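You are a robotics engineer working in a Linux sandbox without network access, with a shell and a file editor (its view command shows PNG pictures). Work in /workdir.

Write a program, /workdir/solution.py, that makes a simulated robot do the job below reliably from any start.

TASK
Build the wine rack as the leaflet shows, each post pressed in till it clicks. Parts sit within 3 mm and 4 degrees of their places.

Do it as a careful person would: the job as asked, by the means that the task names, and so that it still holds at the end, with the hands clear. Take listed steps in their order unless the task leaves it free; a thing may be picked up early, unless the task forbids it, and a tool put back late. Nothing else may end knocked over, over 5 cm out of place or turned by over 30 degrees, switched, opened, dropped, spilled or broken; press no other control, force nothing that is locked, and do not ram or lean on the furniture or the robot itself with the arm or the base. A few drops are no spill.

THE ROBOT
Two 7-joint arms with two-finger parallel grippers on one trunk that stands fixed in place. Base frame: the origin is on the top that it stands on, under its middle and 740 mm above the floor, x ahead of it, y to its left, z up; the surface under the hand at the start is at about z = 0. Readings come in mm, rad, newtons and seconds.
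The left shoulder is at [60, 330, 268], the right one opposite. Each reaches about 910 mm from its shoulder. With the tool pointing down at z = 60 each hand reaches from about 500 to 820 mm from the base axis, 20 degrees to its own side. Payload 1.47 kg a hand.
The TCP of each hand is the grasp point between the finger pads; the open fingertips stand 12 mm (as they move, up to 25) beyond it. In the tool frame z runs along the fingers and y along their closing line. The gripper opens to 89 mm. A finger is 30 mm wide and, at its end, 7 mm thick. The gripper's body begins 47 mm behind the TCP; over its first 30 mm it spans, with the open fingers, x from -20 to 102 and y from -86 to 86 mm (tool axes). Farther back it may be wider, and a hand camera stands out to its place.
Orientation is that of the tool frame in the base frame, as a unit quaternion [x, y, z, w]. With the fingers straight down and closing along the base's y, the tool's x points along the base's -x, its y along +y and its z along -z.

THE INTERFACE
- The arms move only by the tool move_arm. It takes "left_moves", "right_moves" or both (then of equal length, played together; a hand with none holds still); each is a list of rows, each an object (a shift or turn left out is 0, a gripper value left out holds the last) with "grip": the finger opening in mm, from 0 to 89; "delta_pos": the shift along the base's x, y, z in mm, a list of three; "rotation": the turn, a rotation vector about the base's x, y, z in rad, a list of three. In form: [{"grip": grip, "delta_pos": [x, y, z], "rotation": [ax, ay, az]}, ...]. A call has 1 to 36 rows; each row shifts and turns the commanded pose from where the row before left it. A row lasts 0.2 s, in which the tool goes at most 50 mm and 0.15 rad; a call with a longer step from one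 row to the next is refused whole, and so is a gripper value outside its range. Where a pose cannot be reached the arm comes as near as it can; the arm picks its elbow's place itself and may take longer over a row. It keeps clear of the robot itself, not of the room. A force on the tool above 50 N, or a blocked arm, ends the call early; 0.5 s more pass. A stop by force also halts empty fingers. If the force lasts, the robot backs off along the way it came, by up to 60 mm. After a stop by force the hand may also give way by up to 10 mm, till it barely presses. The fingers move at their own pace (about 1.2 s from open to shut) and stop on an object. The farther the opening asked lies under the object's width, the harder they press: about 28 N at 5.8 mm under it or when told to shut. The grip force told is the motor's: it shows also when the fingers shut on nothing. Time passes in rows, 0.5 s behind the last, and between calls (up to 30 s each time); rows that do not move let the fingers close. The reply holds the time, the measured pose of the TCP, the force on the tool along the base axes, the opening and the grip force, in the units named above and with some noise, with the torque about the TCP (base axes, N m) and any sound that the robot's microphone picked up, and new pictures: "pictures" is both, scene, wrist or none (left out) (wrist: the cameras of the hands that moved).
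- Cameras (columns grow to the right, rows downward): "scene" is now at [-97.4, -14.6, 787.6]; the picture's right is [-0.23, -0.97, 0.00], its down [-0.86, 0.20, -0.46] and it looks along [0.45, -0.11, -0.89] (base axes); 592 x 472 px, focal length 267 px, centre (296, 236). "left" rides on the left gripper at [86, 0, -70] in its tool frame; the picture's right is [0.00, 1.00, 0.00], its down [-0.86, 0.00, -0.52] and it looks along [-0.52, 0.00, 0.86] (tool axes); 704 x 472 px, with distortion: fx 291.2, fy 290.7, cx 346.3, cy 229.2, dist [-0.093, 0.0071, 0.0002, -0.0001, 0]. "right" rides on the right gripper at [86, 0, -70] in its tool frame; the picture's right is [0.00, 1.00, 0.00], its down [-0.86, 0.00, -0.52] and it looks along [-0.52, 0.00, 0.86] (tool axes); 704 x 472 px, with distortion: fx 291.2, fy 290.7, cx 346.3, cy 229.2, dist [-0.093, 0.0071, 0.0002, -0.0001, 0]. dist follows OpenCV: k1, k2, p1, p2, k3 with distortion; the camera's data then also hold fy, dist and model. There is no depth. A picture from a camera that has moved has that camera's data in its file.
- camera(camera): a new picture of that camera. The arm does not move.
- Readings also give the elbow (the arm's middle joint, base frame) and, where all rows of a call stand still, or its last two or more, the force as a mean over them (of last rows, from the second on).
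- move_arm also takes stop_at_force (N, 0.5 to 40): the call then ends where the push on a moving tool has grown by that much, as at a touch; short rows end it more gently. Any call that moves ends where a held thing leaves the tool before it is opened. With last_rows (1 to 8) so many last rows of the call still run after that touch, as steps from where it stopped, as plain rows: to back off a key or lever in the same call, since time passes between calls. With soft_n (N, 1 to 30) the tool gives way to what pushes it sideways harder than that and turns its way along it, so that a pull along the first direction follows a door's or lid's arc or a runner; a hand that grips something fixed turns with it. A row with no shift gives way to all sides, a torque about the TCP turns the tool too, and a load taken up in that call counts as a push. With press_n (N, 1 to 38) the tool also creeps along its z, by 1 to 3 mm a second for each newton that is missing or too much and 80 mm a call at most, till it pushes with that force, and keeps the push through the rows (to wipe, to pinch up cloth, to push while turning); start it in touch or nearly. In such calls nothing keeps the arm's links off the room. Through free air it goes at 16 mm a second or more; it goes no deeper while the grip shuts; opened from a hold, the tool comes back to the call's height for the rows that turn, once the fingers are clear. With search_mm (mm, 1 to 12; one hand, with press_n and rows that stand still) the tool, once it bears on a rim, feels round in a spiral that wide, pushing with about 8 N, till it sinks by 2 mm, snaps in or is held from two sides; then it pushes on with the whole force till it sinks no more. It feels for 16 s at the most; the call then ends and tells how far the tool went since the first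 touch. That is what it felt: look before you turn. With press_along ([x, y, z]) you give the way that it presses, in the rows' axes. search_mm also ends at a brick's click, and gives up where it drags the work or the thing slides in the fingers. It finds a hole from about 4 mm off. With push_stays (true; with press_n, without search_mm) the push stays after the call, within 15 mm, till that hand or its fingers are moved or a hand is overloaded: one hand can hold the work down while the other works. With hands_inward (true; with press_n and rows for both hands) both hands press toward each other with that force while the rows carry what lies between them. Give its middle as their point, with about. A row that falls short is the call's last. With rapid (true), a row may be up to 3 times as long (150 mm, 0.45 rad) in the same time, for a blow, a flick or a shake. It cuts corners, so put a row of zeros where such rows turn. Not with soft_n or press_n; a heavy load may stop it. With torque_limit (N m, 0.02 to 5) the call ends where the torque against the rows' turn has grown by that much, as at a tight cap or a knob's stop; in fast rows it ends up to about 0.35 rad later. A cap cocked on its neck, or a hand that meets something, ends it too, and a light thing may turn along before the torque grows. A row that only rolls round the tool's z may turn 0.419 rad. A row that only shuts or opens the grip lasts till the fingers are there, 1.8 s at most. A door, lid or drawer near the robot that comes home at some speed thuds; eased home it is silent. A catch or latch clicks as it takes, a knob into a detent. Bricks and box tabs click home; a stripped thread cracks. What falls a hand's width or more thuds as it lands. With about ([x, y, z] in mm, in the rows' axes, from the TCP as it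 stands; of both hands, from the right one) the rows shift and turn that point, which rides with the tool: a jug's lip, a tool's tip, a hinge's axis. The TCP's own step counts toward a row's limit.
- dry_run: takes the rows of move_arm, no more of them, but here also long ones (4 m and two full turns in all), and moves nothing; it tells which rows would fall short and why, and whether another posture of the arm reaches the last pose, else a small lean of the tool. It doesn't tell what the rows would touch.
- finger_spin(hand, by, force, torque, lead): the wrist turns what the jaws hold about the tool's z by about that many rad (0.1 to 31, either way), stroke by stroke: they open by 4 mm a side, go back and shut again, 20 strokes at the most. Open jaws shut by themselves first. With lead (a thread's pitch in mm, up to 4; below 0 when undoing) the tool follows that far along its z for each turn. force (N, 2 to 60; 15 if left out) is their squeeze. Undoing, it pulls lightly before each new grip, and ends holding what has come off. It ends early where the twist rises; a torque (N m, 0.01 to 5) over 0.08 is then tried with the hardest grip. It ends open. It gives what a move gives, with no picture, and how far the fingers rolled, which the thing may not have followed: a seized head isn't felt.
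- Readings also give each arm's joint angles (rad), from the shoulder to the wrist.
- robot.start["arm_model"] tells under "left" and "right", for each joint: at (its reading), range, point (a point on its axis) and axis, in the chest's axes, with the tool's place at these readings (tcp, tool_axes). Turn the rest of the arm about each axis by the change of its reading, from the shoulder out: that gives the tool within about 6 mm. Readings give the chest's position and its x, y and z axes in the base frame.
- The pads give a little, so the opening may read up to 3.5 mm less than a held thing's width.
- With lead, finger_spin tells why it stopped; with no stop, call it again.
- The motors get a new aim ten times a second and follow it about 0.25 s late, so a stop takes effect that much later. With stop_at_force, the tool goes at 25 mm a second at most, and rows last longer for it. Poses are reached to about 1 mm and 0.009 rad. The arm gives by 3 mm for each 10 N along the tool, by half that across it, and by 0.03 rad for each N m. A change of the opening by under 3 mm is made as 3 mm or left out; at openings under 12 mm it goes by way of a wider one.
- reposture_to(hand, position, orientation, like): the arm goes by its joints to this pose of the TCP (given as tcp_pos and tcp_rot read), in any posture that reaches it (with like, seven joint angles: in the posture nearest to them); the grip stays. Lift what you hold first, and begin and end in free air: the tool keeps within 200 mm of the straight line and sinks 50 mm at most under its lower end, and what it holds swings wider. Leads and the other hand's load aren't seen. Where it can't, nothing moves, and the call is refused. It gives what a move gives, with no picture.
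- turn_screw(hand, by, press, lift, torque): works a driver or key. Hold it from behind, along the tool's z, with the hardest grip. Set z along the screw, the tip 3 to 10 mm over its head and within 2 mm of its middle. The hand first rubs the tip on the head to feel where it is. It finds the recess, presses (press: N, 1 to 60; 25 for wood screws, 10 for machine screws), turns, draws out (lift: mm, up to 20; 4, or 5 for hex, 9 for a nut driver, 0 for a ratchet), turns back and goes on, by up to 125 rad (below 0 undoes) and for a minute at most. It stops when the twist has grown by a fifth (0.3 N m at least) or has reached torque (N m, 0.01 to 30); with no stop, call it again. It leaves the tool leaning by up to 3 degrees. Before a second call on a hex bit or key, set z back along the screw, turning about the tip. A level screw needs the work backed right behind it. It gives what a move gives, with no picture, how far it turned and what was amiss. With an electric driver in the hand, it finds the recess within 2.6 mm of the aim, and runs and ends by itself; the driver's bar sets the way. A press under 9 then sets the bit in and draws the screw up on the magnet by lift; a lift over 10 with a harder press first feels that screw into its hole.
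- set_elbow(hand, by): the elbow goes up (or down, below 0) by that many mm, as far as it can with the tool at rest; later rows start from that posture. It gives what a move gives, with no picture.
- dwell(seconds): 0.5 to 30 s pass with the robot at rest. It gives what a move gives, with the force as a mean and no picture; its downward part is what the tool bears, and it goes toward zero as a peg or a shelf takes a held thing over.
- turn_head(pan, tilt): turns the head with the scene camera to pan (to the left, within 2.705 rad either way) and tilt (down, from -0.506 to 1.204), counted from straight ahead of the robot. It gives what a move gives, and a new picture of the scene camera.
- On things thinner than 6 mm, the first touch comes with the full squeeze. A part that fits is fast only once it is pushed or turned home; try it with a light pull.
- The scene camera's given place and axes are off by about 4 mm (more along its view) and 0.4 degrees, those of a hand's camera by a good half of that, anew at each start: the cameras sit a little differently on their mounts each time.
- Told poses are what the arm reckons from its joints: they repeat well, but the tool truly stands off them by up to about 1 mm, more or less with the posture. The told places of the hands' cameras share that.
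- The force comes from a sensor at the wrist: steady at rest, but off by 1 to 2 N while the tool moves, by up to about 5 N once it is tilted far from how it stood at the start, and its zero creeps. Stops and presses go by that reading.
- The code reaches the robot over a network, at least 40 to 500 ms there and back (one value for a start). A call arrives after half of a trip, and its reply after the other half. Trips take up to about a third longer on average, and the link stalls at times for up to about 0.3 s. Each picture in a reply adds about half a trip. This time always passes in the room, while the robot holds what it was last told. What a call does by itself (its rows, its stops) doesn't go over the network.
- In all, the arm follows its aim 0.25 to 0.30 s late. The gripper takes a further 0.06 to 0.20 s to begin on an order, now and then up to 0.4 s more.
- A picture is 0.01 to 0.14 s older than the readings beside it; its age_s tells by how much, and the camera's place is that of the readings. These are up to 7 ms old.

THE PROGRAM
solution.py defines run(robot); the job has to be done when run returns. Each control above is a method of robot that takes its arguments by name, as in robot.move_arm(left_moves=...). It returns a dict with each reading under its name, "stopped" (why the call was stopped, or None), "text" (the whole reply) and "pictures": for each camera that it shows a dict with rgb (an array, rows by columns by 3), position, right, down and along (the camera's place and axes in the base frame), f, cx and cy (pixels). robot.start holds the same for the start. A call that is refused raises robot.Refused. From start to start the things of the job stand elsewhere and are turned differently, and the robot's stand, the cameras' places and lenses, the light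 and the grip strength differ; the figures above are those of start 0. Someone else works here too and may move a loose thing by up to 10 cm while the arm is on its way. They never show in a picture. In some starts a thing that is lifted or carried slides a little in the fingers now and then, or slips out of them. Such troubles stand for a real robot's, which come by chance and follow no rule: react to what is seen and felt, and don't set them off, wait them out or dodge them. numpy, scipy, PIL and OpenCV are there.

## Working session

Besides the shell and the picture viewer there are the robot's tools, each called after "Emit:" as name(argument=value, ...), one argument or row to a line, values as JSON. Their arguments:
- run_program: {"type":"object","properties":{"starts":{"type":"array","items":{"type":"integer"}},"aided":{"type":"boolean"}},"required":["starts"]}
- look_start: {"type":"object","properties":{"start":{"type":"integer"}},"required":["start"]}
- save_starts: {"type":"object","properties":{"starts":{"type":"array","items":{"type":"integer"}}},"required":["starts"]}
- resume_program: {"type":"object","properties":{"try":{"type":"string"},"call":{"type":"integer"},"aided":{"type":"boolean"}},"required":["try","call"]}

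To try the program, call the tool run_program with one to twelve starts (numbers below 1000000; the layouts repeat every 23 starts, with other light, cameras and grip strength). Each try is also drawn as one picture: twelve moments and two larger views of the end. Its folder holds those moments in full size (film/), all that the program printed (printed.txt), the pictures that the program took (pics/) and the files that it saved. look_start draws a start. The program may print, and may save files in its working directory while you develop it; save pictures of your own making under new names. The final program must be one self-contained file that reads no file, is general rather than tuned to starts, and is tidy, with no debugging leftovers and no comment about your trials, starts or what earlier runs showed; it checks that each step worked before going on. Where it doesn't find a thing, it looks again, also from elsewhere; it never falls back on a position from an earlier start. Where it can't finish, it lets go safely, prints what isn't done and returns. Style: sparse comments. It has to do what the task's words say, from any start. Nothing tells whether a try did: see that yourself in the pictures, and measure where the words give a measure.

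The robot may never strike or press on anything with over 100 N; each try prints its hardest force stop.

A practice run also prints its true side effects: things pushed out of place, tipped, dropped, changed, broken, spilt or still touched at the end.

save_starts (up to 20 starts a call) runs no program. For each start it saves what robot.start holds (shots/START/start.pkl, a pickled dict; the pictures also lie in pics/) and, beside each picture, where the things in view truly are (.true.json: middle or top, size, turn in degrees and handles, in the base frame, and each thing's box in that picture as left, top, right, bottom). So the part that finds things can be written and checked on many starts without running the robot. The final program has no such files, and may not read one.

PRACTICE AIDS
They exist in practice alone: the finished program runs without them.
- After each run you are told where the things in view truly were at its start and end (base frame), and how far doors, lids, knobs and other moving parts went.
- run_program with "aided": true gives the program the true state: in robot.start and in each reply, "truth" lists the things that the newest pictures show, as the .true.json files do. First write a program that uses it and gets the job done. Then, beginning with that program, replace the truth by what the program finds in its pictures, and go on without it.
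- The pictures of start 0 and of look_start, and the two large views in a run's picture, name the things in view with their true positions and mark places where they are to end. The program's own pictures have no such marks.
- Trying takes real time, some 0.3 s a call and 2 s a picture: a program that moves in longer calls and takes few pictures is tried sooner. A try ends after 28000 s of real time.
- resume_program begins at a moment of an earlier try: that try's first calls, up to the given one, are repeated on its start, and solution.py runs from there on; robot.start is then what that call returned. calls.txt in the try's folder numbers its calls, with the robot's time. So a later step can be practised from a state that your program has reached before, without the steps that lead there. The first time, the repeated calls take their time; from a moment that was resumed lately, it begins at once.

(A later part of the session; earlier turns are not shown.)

View /workdir/tmp/leaf.png

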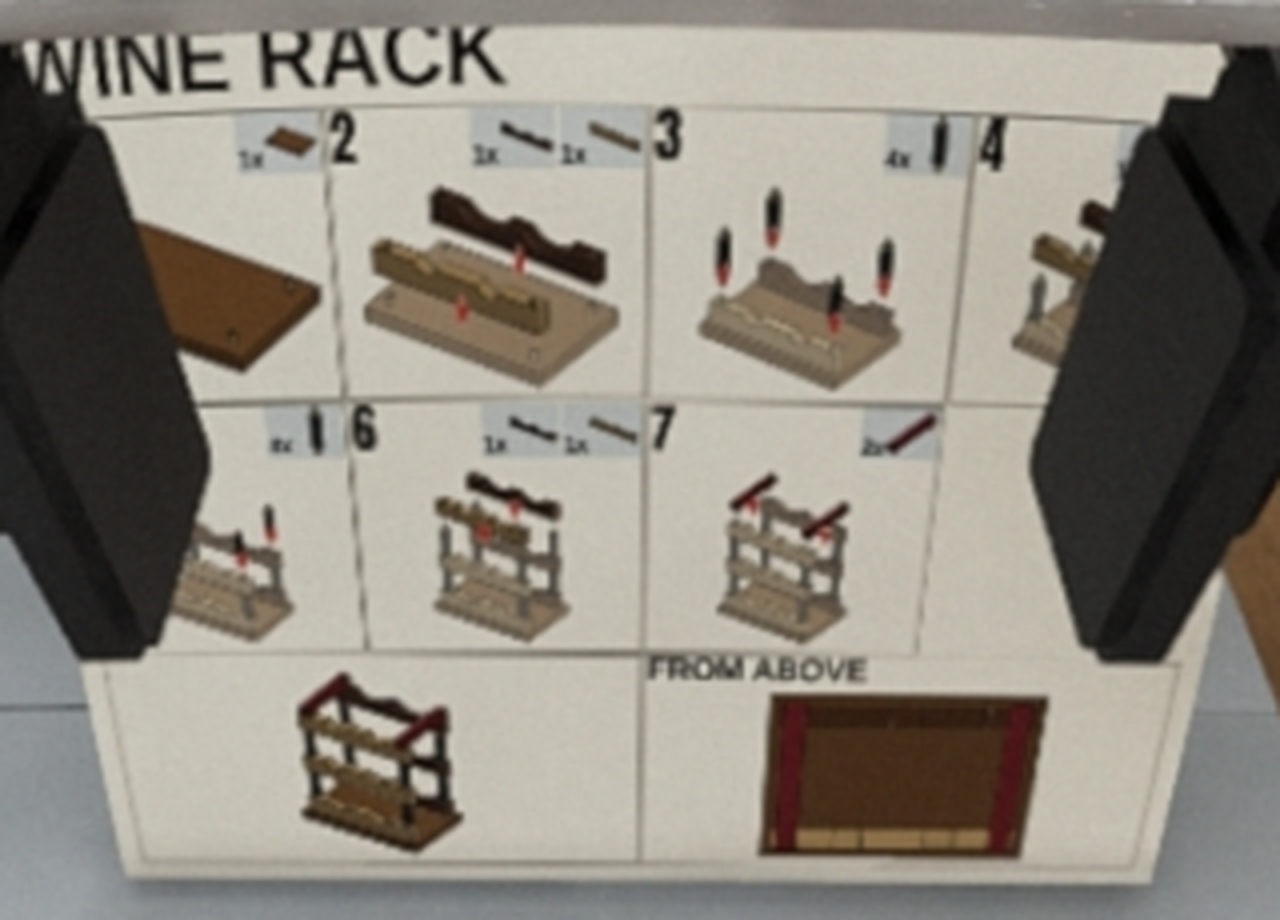

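View /workdir/tmp/m0.png

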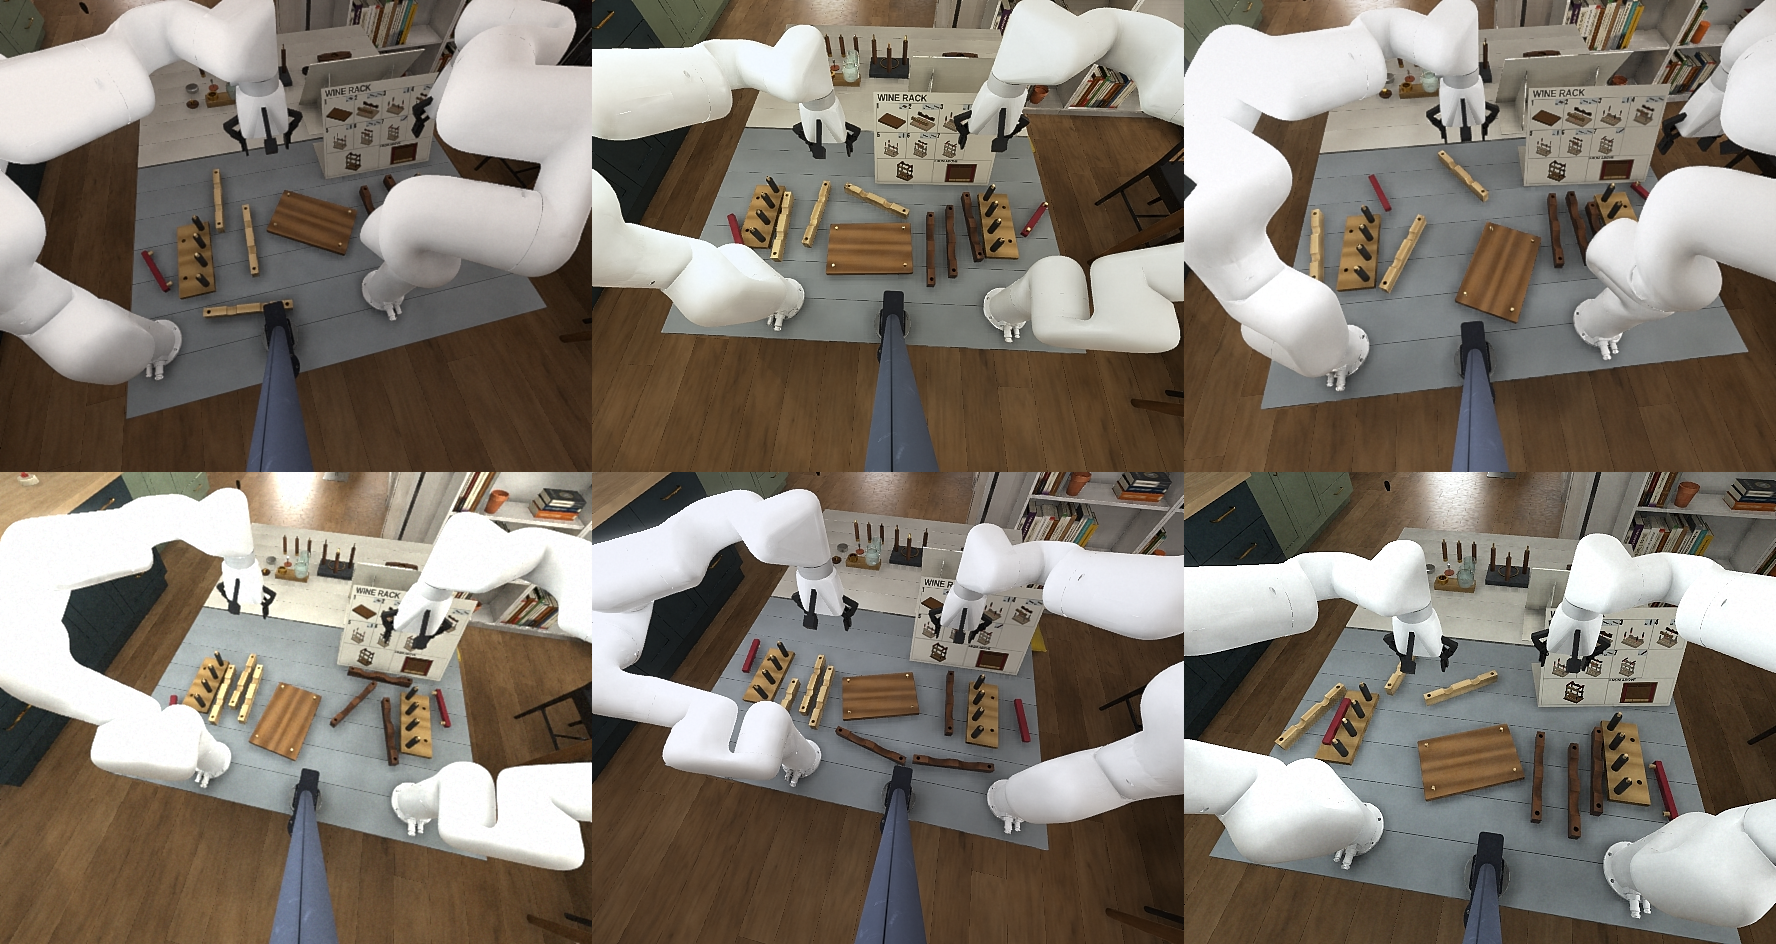

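View /workdir/tmp/m1.png

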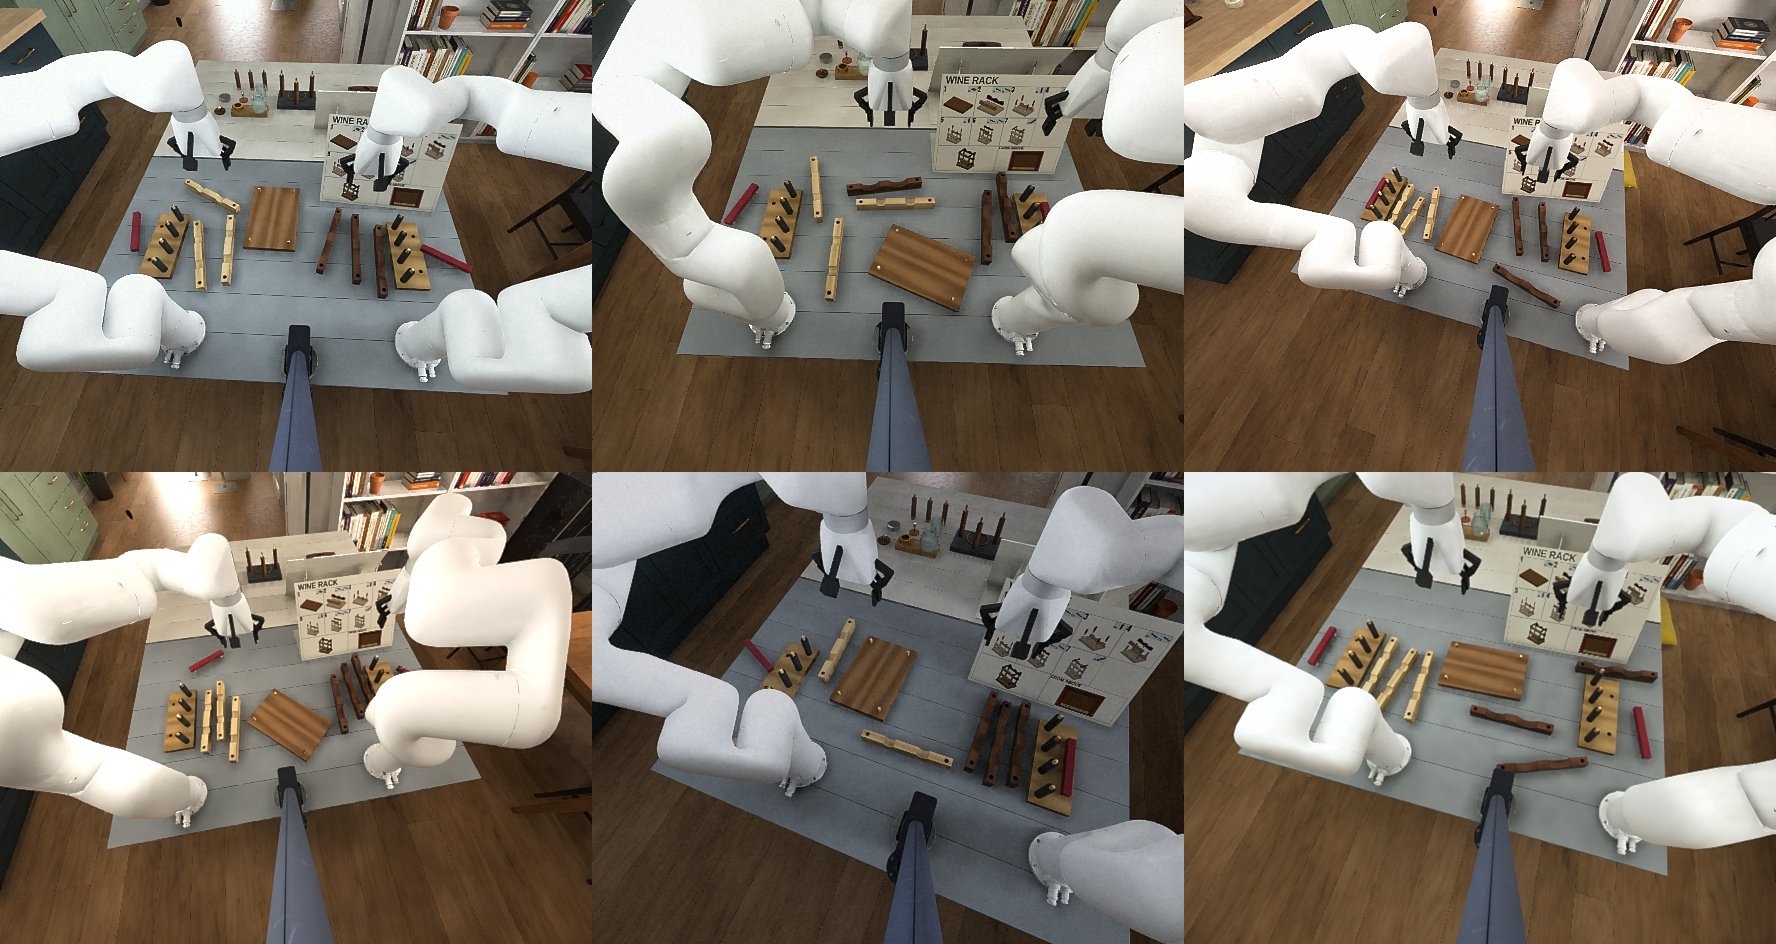

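View /workdir/tmp/m2.png

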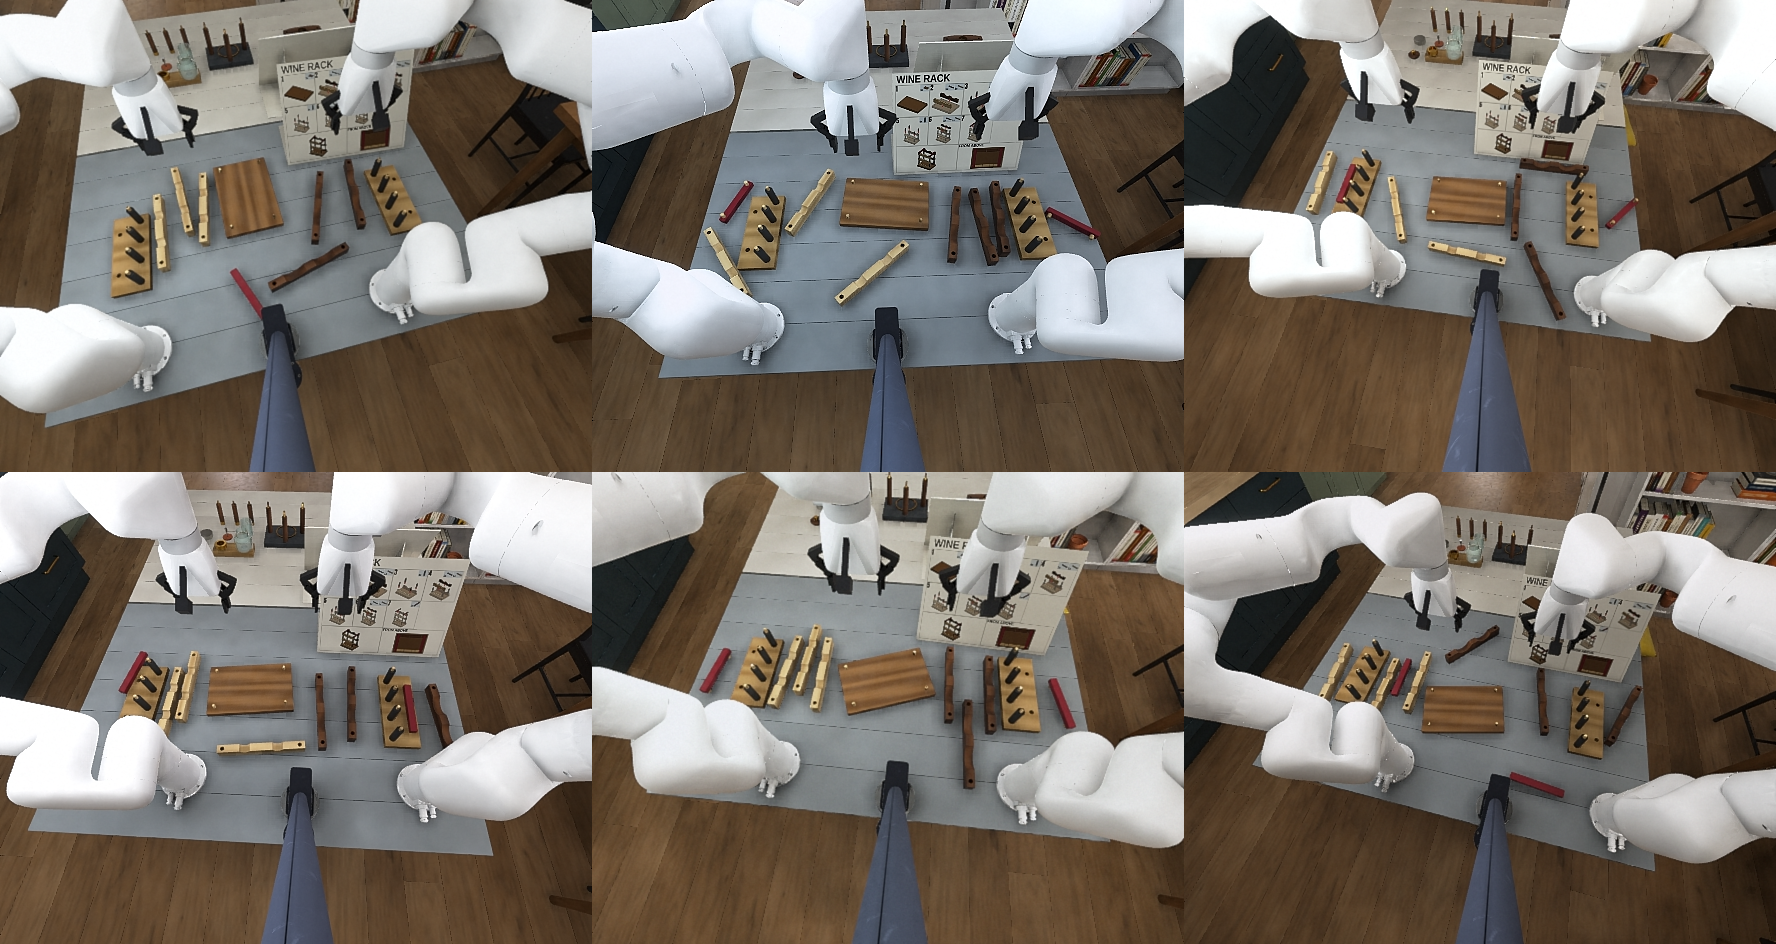

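View /workdir/tmp/m3.png

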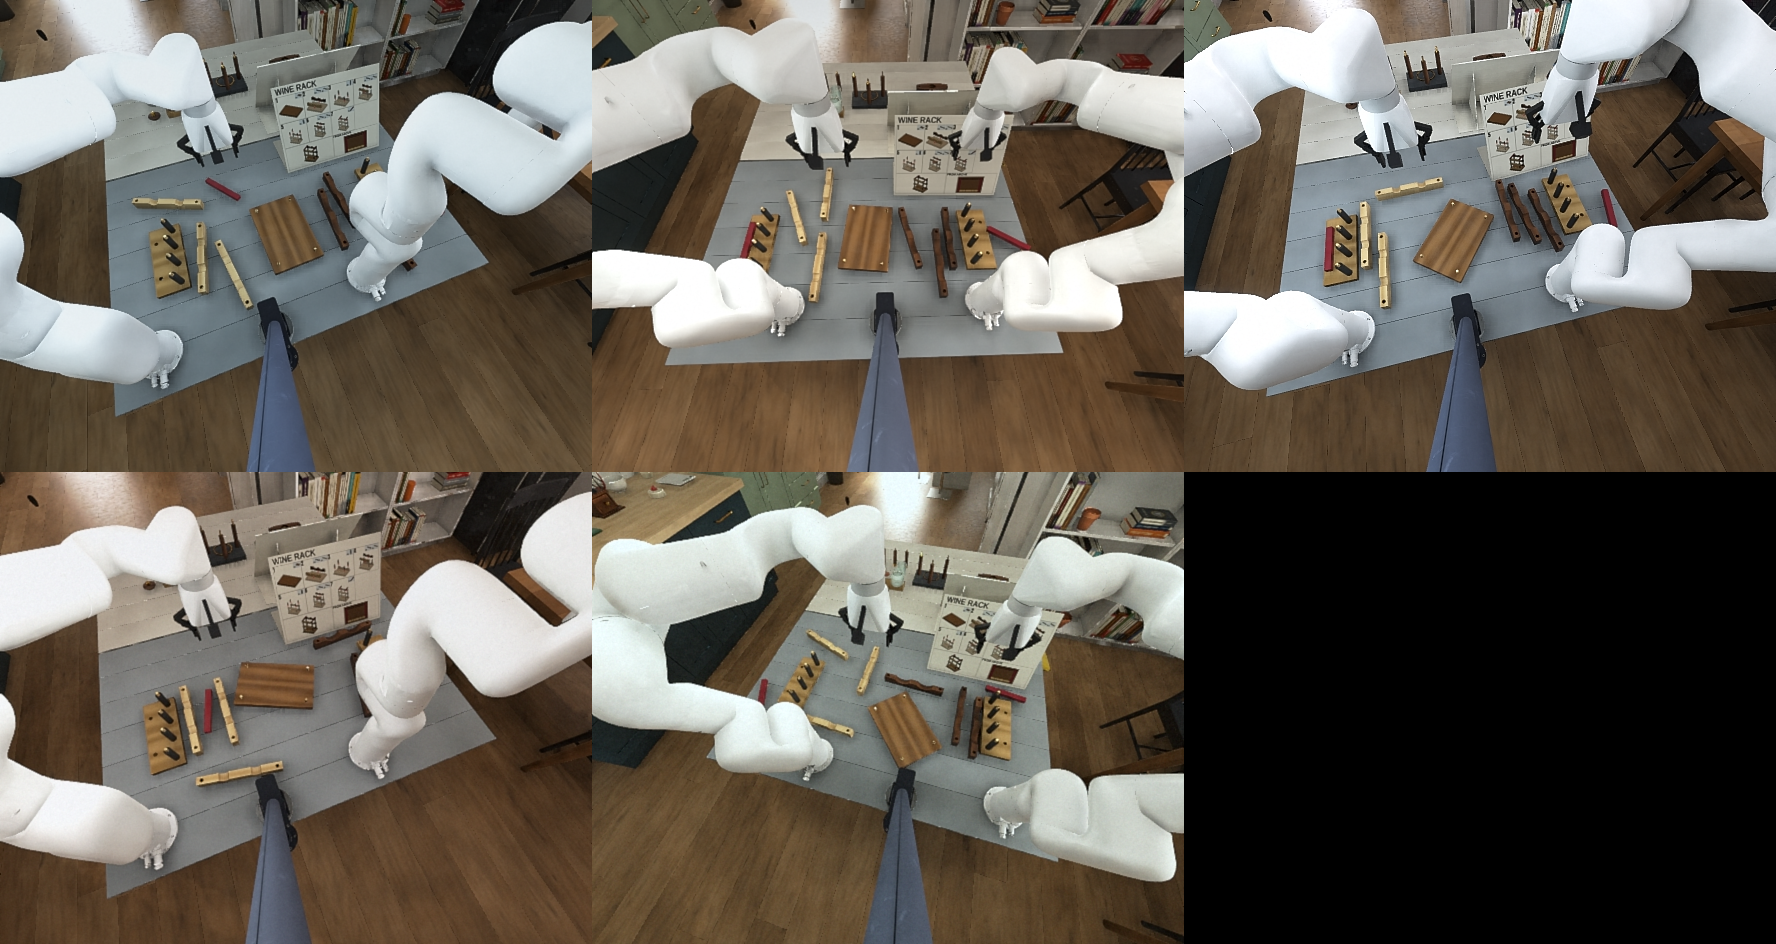

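Emit:
look_start(
  start=1,
)

```text
clock: 0.0
left_tcp_pos: [423.4, 187.1, 248.8]
left_tcp_rot: [0.0, 1.0, 0.0, 0.0]
left_force: [0.0, 0.0, 0.0]
left_moment: [0.0, 0.0, 0.0]
left_gripper_width: 88.9
left_gripper_force: 0.0
left_joint angles: [0.667, -0.29, -0.265, 2.267, -0.082, 1.155, -2.697]
left_elbow: [41.0, 362.0, 563.0]
right_tcp_pos: [414.2, -207.2, 299.6]
right_tcp_rot: [0.001, 1.0, 0.0, 0.001]
right_force: [0.0, 0.0, 0.0]
right_moment: [0.0, 0.0, 0.0]
right_gripper_width: 88.9
right_gripper_force: 0.0
right_joint angles: [1.398, -0.585, -0.833, 2.168, -0.426, 1.408, -2.41]
right_elbow: [74.8, -467.0, 532.2]
chest position: [-0.0, 0.2, 268.1]
chest axes: [[1.0, -0.0002, 0.0], [0.0002, 1.0, 0.0], [0.0, 0.0, 1.0]]
head pan, tilt: [0.049, 1.114]
pictures: runs/003_start1/pics/000_scene.png, runs/003_start1/pics/000_right.png, runs/003_start1/pics/000_left.png
```

View /workdir/runs/003_start1/pics/000_scene.png

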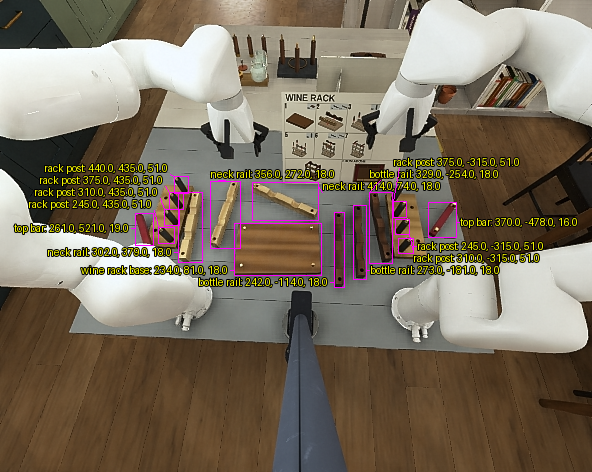

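```bash
cd /workdir; python3 -c "
from PIL import Image
import numpy as np
im=Image.new('RGB',(704*2,472*3))
for i,(s,c) in enumerate([(1,'left'),(1,'right'),(13,'right'),(5,'right'),(6,'right'),(9,'left')]):
    im.paste(Image.open(f'shots/{s}/pics/000_{c}.png').rotate(180),((i%2)*704,(i//2)*472))
im.save(f'tmp/m.png')
"; ls -R runs; which gcc g++ cc; python3 -m pip list 2>/dev/null
```

```text
runs:
003_start1

runs/003_start1:
pics

runs/003_start1/pics:
000_left.json
000_left.png
000_right.json
000_right.png
000_scene.json
000_scene.pngwhich: no gcc in (/usr/local/sbin:/usr/local/bin:/usr/sbin:/usr/bin:/sbin:/bin)
which: no g++ in (/usr/local/sbin:/usr/local/bin:/usr/sbin:/usr/bin:/sbin:/bin)
which: no cc in (/usr/local/sbin:/usr/local/bin:/usr/sbin:/usr/bin:/sbin:/bin)
```

View /workdir/tmp/m.png

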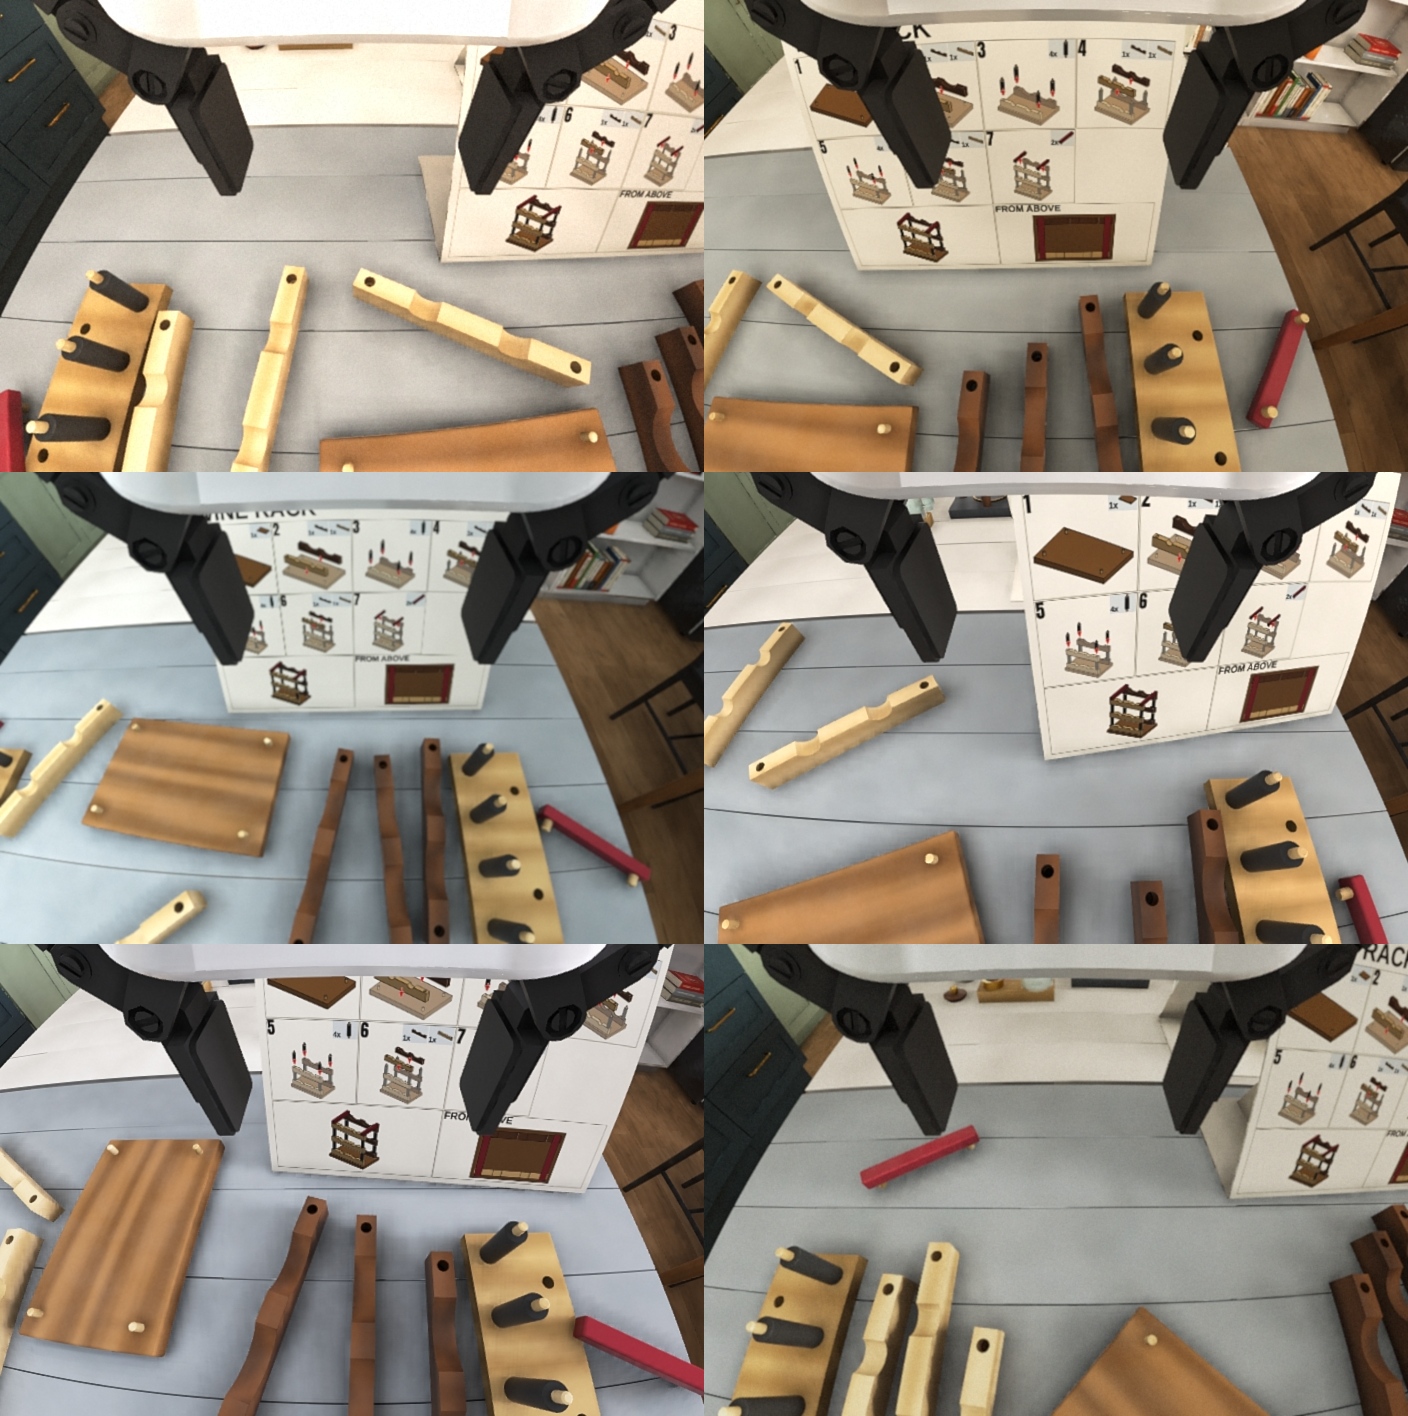

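```bash
cd /workdir; cat > solution.py <<'E'
import numpy as np, pickle, time, os
from scipy.spatial.transform import Rotation as Rot
def down(yaw):
    return Rot.from_euler('z',yaw).as_matrix()@np.diag([-1.,1,-1])
class B:
    def __init__(s,robot):
        s.r=robot; s.last=robot.start; s.shots=[]
    def pose(s,h):
        return np.array(s.last[h+'_tcp_pos']),Rot.from_quat(s.last[h+'_tcp_rot']).as_matrix()
    def rows(s,h,p,R,grip=None,step=45):
        p0,R0=s.pose(h); d=np.array(p)-p0; w=Rot.from_matrix(R@R0.T).as_rotvec()
        n=int(max(1,np.ceil(np.linalg.norm(d)/step),np.ceil(np.linalg.norm(w)/0.14)))
        rows=[dict(delta_pos=(d/n).tolist(),rotation=(w/n).tolist()) for _ in range(n)]
        if grip is not None: rows[0]['grip']=grip
        return rows
    def go(s,h,p,R,grip=None,pic=False,**kw):
        rows=s.rows(h,p,R,grip)+[{}]
        s.last=s.r.move_arm(**{h+'_moves':rows},**kw)
        print('GO',h,np.round(p),s.last[h+'_tcp_pos'],s.last['stopped'],s.last[h+'_joint angles'],s.last['clock'])
        if pic:
            r=s.r.camera(camera=h); s.shots.append((h,r)); 
def run(robot):
    b=B(robot)
    print(os.getcwd(),[m for m in dir(robot) if not m.startswith('_')])
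    t=time.time()
    b.go('left',[300,81,250],down(0))
    print(b.last['text']); print(b.last.keys())
    r=robot.camera(camera='left'); print(r['text']); print(r.keys()); print(r.get('truth'))
    b.go('left',[260,81,200],down(0),pic=True)
    b.go('left',[300,190,60],down(0),pic=True)
    b.go('left',[340,190,60],down(0),pic=True)
    b.go('left',[340,190,160],down(0))
    b.go('left',[400,74,160],down(-0.44),pic=True)
    b.go('left',[400,74,80],down(-0.44),pic=True)
    b.go('left',[340,110,80],down(-0.44),pic=True)
    b.go('left',[340,110,200],down(0))
    b.go('left',[440,435,200],down(0),pic=True)
    b.go('left',[440,435,130],down(0),pic=True)
    b.go('left',[440,435,250],down(0))
    b.go('right',[400,-478,200],down(0),pic=True)
    b.go('right',[400,-478,80],down(0),pic=True)
    b.go('right',[400,-478,200],down(0))
    b.go('right',[300,-114,200],down(0),pic=True)
    b.go('right',[300,-114,200],down(1.5),pic=True)
    b.go('right',[242,-60,100],down(1.5),pic=True)
    b.go('right',[300,-114,250],down(0))
    for p in [(245,-315,70),(195,-315,70),(195,-265,70),(144,-460,20),(92,-107,20),(92,71,20),(245,435,70),(195,185,70),(600,300,20)]:
        for yaw in [0,1.57,-1.57,3.1]:
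            p0,R0=b.pose('right')
            w=[0,0,yaw]
            rows=[dict(delta_pos=[p[0]-p0[0],p[1]-p0[1],0],rotation=w),dict(delta_pos=[0,0,p[2]-p0[2]])]
            try:
                r=robot.dry_run(right_moves=rows); print(p,yaw,r['text'], [k for k in r if k!='text'])
            except robot.Refused as e: print('refused',e)
    print(time.time()-t)
    pickle.dump(b.shots,open('shots.pkl','wb'))
E
```

```text
(no output)
```

Emit:
run_program(
  starts=[1],
  aided=true,
)

```text
start 1: the program ran to its end; ended at 40 s after 69 calls; force stops 0; side effects: none; picture: runs/004_start1/film.png
truly, at the start (base frame, mm): wine rack base middle [234.0, 81.0, 18.0], turned 93.0 degrees; neck rail middle [414.0, 74.0, 18.0], turned -115.0 degrees; bottle rail middle [242.0, -114.0, 18.0], turned 179.0 degrees; neck rail middle [356.0, 272.0, 18.0], turned -8.0 degrees; bottle rail middle [273.0, -181.0, 18.0], turned -1.0 degrees; neck rail middle [302.0, 379.0, 18.0], turned 3.0 degrees; bottle rail middle [329.0, -254.0, 18.0], turned 5.0 degrees; top bar middle [261.0, 521.0, 19.0], turned -58.0 degrees; top bar middle [370.0, -478.0, 16.0], turned 52.0 degrees; rack post middle [245.0, 435.0, 51.0], turned -90.0 degrees; rack post middle [310.0, 435.0, 51.0], turned -90.0 degrees; rack post middle [245.0, -315.0, 51.0], turned -90.0 degrees; rack post middle [310.0, -315.0, 51.0], turned -90.0 degrees; rack post middle [375.0, 435.0, 51.0], turned -90.0 degrees; rack post middle [440.0, 435.0, 51.0], turned -90.0 degrees; rack post middle [375.0, -315.0, 51.0], turned -90.0 degrees
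truly, at the end (base frame, mm): wine rack base middle [234.0, 81.0, 18.0], turned 93.0 degrees; neck rail middle [414.0, 74.0, 18.0], turned -115.0 degrees; bottle rail middle [242.0, -114.0, 18.0], turned 179.0 degrees; neck rail middle [356.0, 272.0, 18.0], turned -8.0 degrees; bottle rail middle [273.0, -181.0, 18.0], turned -1.0 degrees; neck rail middle [302.0, 379.0, 18.0], turned 3.0 degrees; bottle rail middle [329.0, -254.0, 18.0], turned 5.0 degrees; top bar middle [261.0, 521.0, 19.0], turned -58.0 degrees; top bar middle [370.0, -478.0, 16.0], turned 52.0 degrees; rack post middle [245.0, 435.0, 51.0], turned -90.0 degrees; rack post middle [310.0, 435.0, 51.0], turned -90.0 degrees; rack post middle [245.0, -315.0, 51.0], turned -90.0 degrees; rack post middle [310.0, -315.0, 51.0], turned -90.0 degrees; rack post middle [375.0, 435.0, 51.0], turned -90.0 degrees; rack post middle [440.0, 435.0, 51.0], turned -90.0 degrees; rack post middle [375.0, -315.0, 51.0], turned -90.0 degrees
om here; it does with the tool turned by [0.524, 0.0, 0.0] rad about the base axes) ['stopped', 'right hand would fall short', 'truth', 'pictures']
(245, 435, 70) -1.57 right hand would fall short: row 1, 2 (row 1: the arm is stretched; short by 111.0 mm and 0.314 rad; no clear posture reaches the last pose from here; it does with the tool turned by [0.524, 0.0, 0.0] rad about the base axes) ['stopped', 'right hand would fall short', 'truth', 'pictures']
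(245, 435, 70) 3.1 right hand would fall short: row 1, 2 (row 1: joint 1 at its end (1 is at the shoulder); short by 303.0 mm and 1.71 rad; no clear posture reaches the last pose from here; it does with the tool turned by [0.524, -0.017, 0.0] rad about the base axes) ['stopped', 'right hand would fall short', 'truth', 'pictures']
(195, 185, 70) 0 every row is in reach ['stopped', 'every row is in reach', 'truth', 'pictures']
(195, 185, 70) 1.57 right hand would fall short: row 1, 2 (row 1: joint 1 at its end (1 is at the shoulder); short by 49.0 mm and 0.244 rad; another posture of the arm reaches the last pose) ['stopped', 'right hand would fall short', 'truth', 'pictures']
(195, 185, 70) -1.57 every row is in reach ['stopped', 'every row is in reach', 'truth', 'pictures']
(195, 185, 70) 3.1 right hand would fall short: row 1, 2 (row 1: joint 1, 7 at its end (1 is at the shoulder); short by 117.0 mm and 1.152 rad; another posture of the arm reaches the last pose) ['stopped', 'right hand would fall short', 'truth', 'pictures']
(600, 300, 20) 0 right hand would fall short: row 1, 2 (row 1: the arm is stretched; short by 147.0 mm and 0.0 rad; no clear posture reaches the last pose from here) ['stopped', 'right hand would fall short', 'truth', 'pictures']
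(600, 300, 20) 1.57 right hand would fall short: row 1, 2 (row 1: joint 7 at its end (1 is at the shoulder); short by 158.0 mm and 0.489 rad; no clear posture reaches the last pose from here) ['stopped', 'right hand would fall short', 'truth', 'pictures']
(600, 300, 20) -1.57 right hand would fall short: row 1, 2 (row 1: the arm is stretched; short by 147.0 mm and 0.454 rad; no clear posture reaches the last pose from here) ['stopped', 'right hand would fall short', 'truth', 'pictures']
(600, 300, 20) 3.1 right hand would fall short: row 1, 2 (row 1: joint 1, 7 at its end (1 is at the shoulder); short by 274.0 mm and 1.658 rad; no clear posture reaches the last pose from here) ['stopped', 'right hand would fall short', 'truth', 'pictures']
42.21065664291382
```

```bash
cd /workdir; ls -R runs/004_start1; sed "s/\['stopped', .*//" runs/004_start1/printed.txt | cut -c1-330; head -20 runs/004_start1/calls.txt | cut -c1-200
```

```text
runs/004_start1:
calls.txt
film
film.png
pics
printed.txt
shots.pkl
solution.py

runs/004_start1/film:
00_0s.png
01_5s.png
02_5s.png
03_11s.png
04_17s.png
05_17s.png
06_22s.png
07_22s.png
08_28s.png
09_36s.png
10_36s.png
11_40s.png

runs/004_start1/pics:
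000_left.json
000_left.png
000_right.json
000_right.png
000_scene.json
000_scene.png
002_left.json
002_left.png
004_left.json
004_left.png
007_left.json
007_left.png
009_left.json
009_left.png
012_left.json
012_left.png
015_left.json
015_left.png
017_left.json
017_left.png
021_left.json
021_left.png
023_left.json
023_left.png
027_right.json
027_right.png
029_right.json
029_right.png
033_right.json
033_right.png
035_right.json
035_right.png
037_right.json
037_right.png
/workdir/runs/004_start1 ['Refused', 'start']
GO left [300  81 250] [299.7, 80.9, 250.4] None [0.805, -0.436, 0.002, 2.398, 0.0, 1.182, -2.335] 1.6
clock: 1.6
left_tcp_pos: [299.7, 80.9, 250.4]
left_tcp_rot: [0.0, 1.0, 0.001, 0.0]
left_force: [0.1, -0.1, 0.0]
left_moment: [0.01, 0.01, -0.01]
left_gripper_width: 88.9
left_gripper_force: 0.0
left_joint angles: [0.805, -0.436, 0.002, 2.398, 0.0, 1.182, -2.335]
left_elbow: [7.0, 385.0, 555.8]
right_tcp_pos: [414.2, -207.2, 299.5]
right_tcp_rot: [0.001, 1.0, 0.0, 0.001]
right_force: [0.0, -0.2, -0.2]
right_moment: [0.03, 0.0, -0.01]
right_gripper_width: 88.9
right_gripper_force: 0.1
right_joint angles: [1.398, -0.585, -0.833, 2.168, -0.426, 1.408, -2.41]
right_elbow: [74.8, -467.0, 532.2]
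left joints allow a turn about the tool's z of: [0.873, -6.283]
chest position: [-0.0, 0.2, 268.1]
chest axes: [[1.0, 0.0, 0.0], [0.0, 1.0, 0.0], [0.0, 0.0, 1.0]]
head pan, tilt: [0.049, 1.114]
dict_keys(
taken
dict_keys(
[{'name': 'wine rack base', 'centre': [234.0, 81.0, 18.0], 'size': [270.0, 176.0, 36.0], 'yaw': 93.0, 'tilt': 0, 'foot_top_z': [0.0, 36.0]}, {'name': 'neck rail', 'centre': [414.0, 74.0, 18.0], 'size': [250.0, 22.0, 36.0], 'yaw': -115.0, 'tilt': 0, 'foot_top_z': [0.0, 36.0]}, {'name': 'bottle rail', 'centre': [242.0, -114.0, 18.
GO left [260  81 200] [260.5, 81.2, 199.6] None [0.838, -0.49, 0.051, 2.587, 0.028, 1.045, -2.272] 3.0
GO left [300 190  60] [299.6, 190.2, 60.2] None [0.677, -0.311, -0.175, 2.916, -0.103, 0.534, -2.541] 5.0
GO left [340 190  60] [340.7, 190.0, 59.8] None [0.674, -0.178, -0.225, 2.796, -0.079, 0.522, -2.621] 6.2
GO left [340 190 160] [339.9, 190.6, 160.7] None [0.656, -0.469, -0.19, 2.684, -0.108, 0.918, -2.59] 7.8
GO left [400  74 160] [399.5, 73.7, 159.2] None [0.817, -0.056, -0.168, 2.313, -0.014, 0.888, -2.922] 9.5
GO left [400  74  80] [400.1, 74.0, 80.2] None [0.803, 0.099, -0.157, 2.4, 0.024, 0.639, -2.957] 10.9
GO left [340 110  80] [340.1, 109.9, 80.4] None [0.805, -0.105, -0.143, 2.641, -0.017, 0.604, -2.906] 12.3
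GO left [340 110 200] [340.0, 110.0, 200.0] None [0.744, -0.351, -0.072, 2.475, -0.033, 1.021, -2.449] 14.1
GO left [440 435 200] [440.3, 434.6, 199.7] None [0.85, -0.44, -1.025, 2.339, -0.428, 1.084, -3.058] 16.6
GO left [440 435 130] [439.1, 434.8, 130.2] None [1.023, -0.365, -1.274, 2.447, -0.459, 0.859, -3.058] 18.0
GO left [440 435 250] [440.6, 434.7, 249.8] None [1.002, -0.627, -1.047, 2.22, -0.557, 1.311, -2.939] 19.6
GO right [ 400 -478  200] [400.1, -478.4, 199.6] None [1.0, -0.944, -1.141, 2.361, -0.846, 1.388, -2.848] 22.0
GO right [ 400 -478   80] [400.0, -478.2, 79.7] None [1.115, -0.923, -1.499, 2.491, -1.089, 1.114, -2.773] 23.6
GO right [ 400 -478  200] [400.0, -477.4, 201.2] None [0.991, -0.939, -1.133, 2.365, -0.841, 1.382, -2.848] 25.2
GO right [ 300 -114  200] [299.6, -113.5, 199.5] None [1.417, -0.583, -0.62, 2.559, -0.361, 1.107, -2.089] 28.0
GO right [ 300 -114  200] [299.8, -114.1, 199.9] None [2.138, -1.237, -1.035, 2.484, -0.951, 1.606, -3.06] 31.2
GO right [242 -60 100] [242.2, -60.2, 100.2] None [2.353, -1.154, -1.323, 2.62, -1.152, 1.33, -2.81] 32.8
GO right [ 300 -114  250] [300.3, -113.8, 250.1] None [1.953, -0.976, -0.887, 2.407, -0.702, 1.501, -1.738] 36.0
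(245, -315, 70) 0 every row is in reach 
(245, -315, 70) 1.57 right hand would fall short: row 2 (row 2: joint 2, 7 at its end (1 is at the shoulder); short by 164.0 mm and 0.0 rad; another posture of the arm reaches the last pose) 
(245, -315, 70) -1.57 every row is in reach 
(245, -315, 70) 3.1 right hand would fall short: row 1, 2 (row 1: joint 2, 7 at its end (1 is at the shoulder); short by 77.0 mm and 1.134 rad; another posture of the arm reaches the last pose) 
(195, -315, 70) 0 right hand would fall short: row 1, 2 (row 1: the arm would meet the robot's body; short by 20.0 mm and 0.0 rad; no clear posture reaches the last pose from here; it does with the tool turned by [-0.367, 0.367, 0.0] rad about the base axes) 
(195, -315, 70) 1.57 right hand would fall short: row 1, 2 (row 1: the arm would meet the robot's body; short by 9.0 mm and 0.052 rad; no clear posture reaches the last pose from here; it does with the tool turned by [0.0, 0.524, 0.0] rad about the base axes) 
(195, -315, 70) -1.57 right hand would fall short: row 2 (row 2: the arm would meet the robot's body; short by 180.0 mm and 0.0 rad; no clear posture reaches the last pose from here; it does with the tool turned by [0.0, 0.524, 0.0] rad about the base axes) 
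(195, -315, 70) 3.1 right hand would fall short: row 1, 2 (row 1: joint 2, 7 at its end (1 is at the shoulder); short by 75.0 mm and 1.03 rad; another posture of the arm reaches the last pose) 
(195, -265, 70) 0 right hand would fall short: row 2 (row 2: the arm would meet the robot's body; short by 132.0 mm and 0.0 rad; no clear posture reaches the last pose from here; it does with the tool turned by [-0.262, 0.0, 0.0] rad about the base axes) 
(195, -265, 70) 1.57 right hand would fall short: row 2 (row 2: joint 2, 7 at its end (1 is at the shoulder); short by 101.0 mm and 0.0 rad; another posture of the arm reaches the last pose) 
(195, -265, 70) -1.57 right hand would fall short: row 2 (row 2: joint 2, 4 at its end (1 is at the shoulder); short by 13.0 mm and 0.0 rad; another posture of the arm reaches the last pose) 
(195, -265, 70) 3.1 right hand would fall short: row 1, 2 (row 1: joint 2, 7 at its end (1 is at the shoulder); short by 53.0 mm and 0.89 rad; another posture of the arm reaches the last pose) 
(144, -460, 20) 0 right hand would fall short: row 1, 2 (row 1: the arm would meet the robot's body; short by 150.0 mm and 0.0 rad; another posture of the arm reaches the last pose) 
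(144, -460, 20) 1.57 right hand would fall short: row 1, 2 (row 1: the arm would meet the robot's body; short by 124.0 mm and 0.524 rad; another posture of the arm reaches the last pose) 
(144, -460, 20) -1.57 right hand would fall short: row 2 (row 2: joint 2, 4 at its end (1 is at the shoulder); short by 58.0 mm and 0.0 rad; no clear posture reaches the last pose from here; it does with the tool turned by [0.0, 0.262, 0.0] rad about the base axes) 
(144, -460, 20) 3.1 right hand would fall short: row 1, 2 (row 1: joint 2, 7 at its end (1 is at the shoulder); short by 157.0 mm and 1.292 rad; another posture of the arm reaches the last pose) 
(92, -107, 20) 0 every row is in reach 
(92, -107, 20) 1.57 every row is in reach 
(92, -107, 20) -1.57 every row is in reach 
(92, -107, 20) 3.1 right hand would fall short: row 1, 2 (row 1: joint 1, 7 at its end (1 is at the shoulder); short by 39.0 mm and 0.593 rad; another posture of the arm reaches the last pose) 
(92, 71, 20) 0 every row is in reach 
(92, 71, 20) 1.57 right hand would fall short: row 2 (row 2: joint 1 at its end (1 is at the shoulder); short by 76.0 mm and 0.0 rad; another posture of the arm reaches the last pose) 
(92, 71, 20) -1.57 every row is in reach 
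(92, 71, 20) 3.1 right hand would fall short: row 1, 2 (row 1: joint 1, 7 at its end (1 is at the shoulder); short by 79.0 mm and 0.873 rad; another posture of the arm reaches the last pose) 
(245, 435, 70) 0 right hand would fall short: row 1, 2 (row 1: the arm is stretched; short by 110.0 mm and 0.0 rad; no clear posture reaches the last pose from here; it does with the tool turned by [0.524, 0.0, 0.0] rad about the base axes) 
(245, 435, 70) 1.57 right hand would fall short: row 1, 2 (row 1: joint 7 at its end (1 is at the shoulder); short by 111.0 mm and 0.314 rad; no clear posture reaches the last pose from here; it does with the tool turned by [0.524, 0.0, 0.0] rad about the base axes) 
(245, 435, 70) -1.57 right hand would fall short: row 1, 2 (row 1: the arm is stretched; short by 111.0 mm and 0.314 rad; no clear posture reaches the last pose from here; it does with the tool turned by [0.524, 0.0, 0.0] rad about the base axes) 
(245, 435, 70) 3.1 right hand would fall short: row 1, 2 (row 1: joint 1 at its end (1 is at the shoulder); short by 303.0 mm and 1.71 rad; no clear posture reaches the last pose from here; it does with the tool turned by [0.524, -0.017, 0.0] rad about the base axes) 
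(195, 185, 70) 0 every row is in reach 
(195, 185, 70) 1.57 right hand would fall short: row 1, 2 (row 1: joint 1 at its end (1 is at the shoulder); short by 49.0 mm and 0.244 rad; another posture of the arm reaches the last pose) 
(195, 185, 70) -1.57 every row is in reach 
(195, 185, 70) 3.1 right hand would fall short: row 1, 2 (row 1: joint 1, 7 at its end (1 is at the shoulder); short by 117.0 mm and 1.152 rad; another posture of the arm reaches the last pose) 
(600, 300, 20) 0 right hand would fall short: row 1, 2 (row 1: the arm is stretched; short by 147.0 mm and 0.0 rad; no clear posture reaches the last pose from here) 
(600, 300, 20) 1.57 right hand would fall short: row 1, 2 (row 1: joint 7 at its end (1 is at the shoulder); short by 158.0 mm and 0.489 rad; no clear posture reaches the last pose from here) 
(600, 300, 20) -1.57 right hand would fall short: row 1, 2 (row 1: the arm is stretched; short by 147.0 mm and 0.454 rad; no clear posture reaches the last pose from here) 
(600, 300, 20) 3.1 right hand would fall short: row 1, 2 (row 1: joint 1, 7 at its end (1 is at the shoulder); short by 274.0 mm and 1.658 rad; no clear posture reaches the last pose from here) 
42.21065664291382
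1 1.6 s move_arm
2 1.7 s camera
3 3.0 s move_arm
4 3.1 s camera
5 5.0 s move_arm
6 5.1 s camera
7 6.2 s move_arm
8 6.3 s camera
9 7.8 s move_arm
10 9.5 s move_arm
11 9.6 s camera
12 10.9 s move_arm
13 11.0 s camera
14 12.3 s move_arm
15 12.4 s camera
16 14.1 s move_arm
17 16.6 s move_arm
18 16.7 s camera
19 18.0 s move_arm
20 18.1 s camera
```

```bash
cd /workdir; cat > tmp/mont.py <<'E'
import sys
from PIL import Image, ImageDraw
import os
def mont(files,out,cols=2,scale=1.0,rot=True):
    ims=[]
    for f in files:
        im=Image.open(f).convert('RGB')
        if rot and ('left' in os.path.basename(f) or 'right' in os.path.basename(f)): im=im.rotate(180)
        im=im.resize((int(im.width*scale),int(im.height*scale)),Image.LANCZOS)
        ImageDraw.Draw(im).text((3,3),os.path.basename(f),fill=(255,255,0))
        ims.append(im)
    w=max(i.width for i in ims);h=max(i.height for i in ims)
    rows=(len(ims)+cols-1)//cols
    M=Image.new('RGB',(w*min(cols,len(ims)),h*rows))
    for k,im in enumerate(ims): M.paste(im,((k%cols)*w,(k//cols)*h))
    M.save(out)
if __name__=='__main__':
    mont(sys.argv[3:],'/workdir/tmp/m.png',int(sys.argv[1]),float(sys.argv[2]))
E
cd runs/004_start1/pics; python3 /workdir/tmp/mont.py 2 1 004_left.png 007_left.png 015_left.png 017_left.png 023_left.png 029_right.png 035_right.png 037_right.png
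```

```text
(no output)
```

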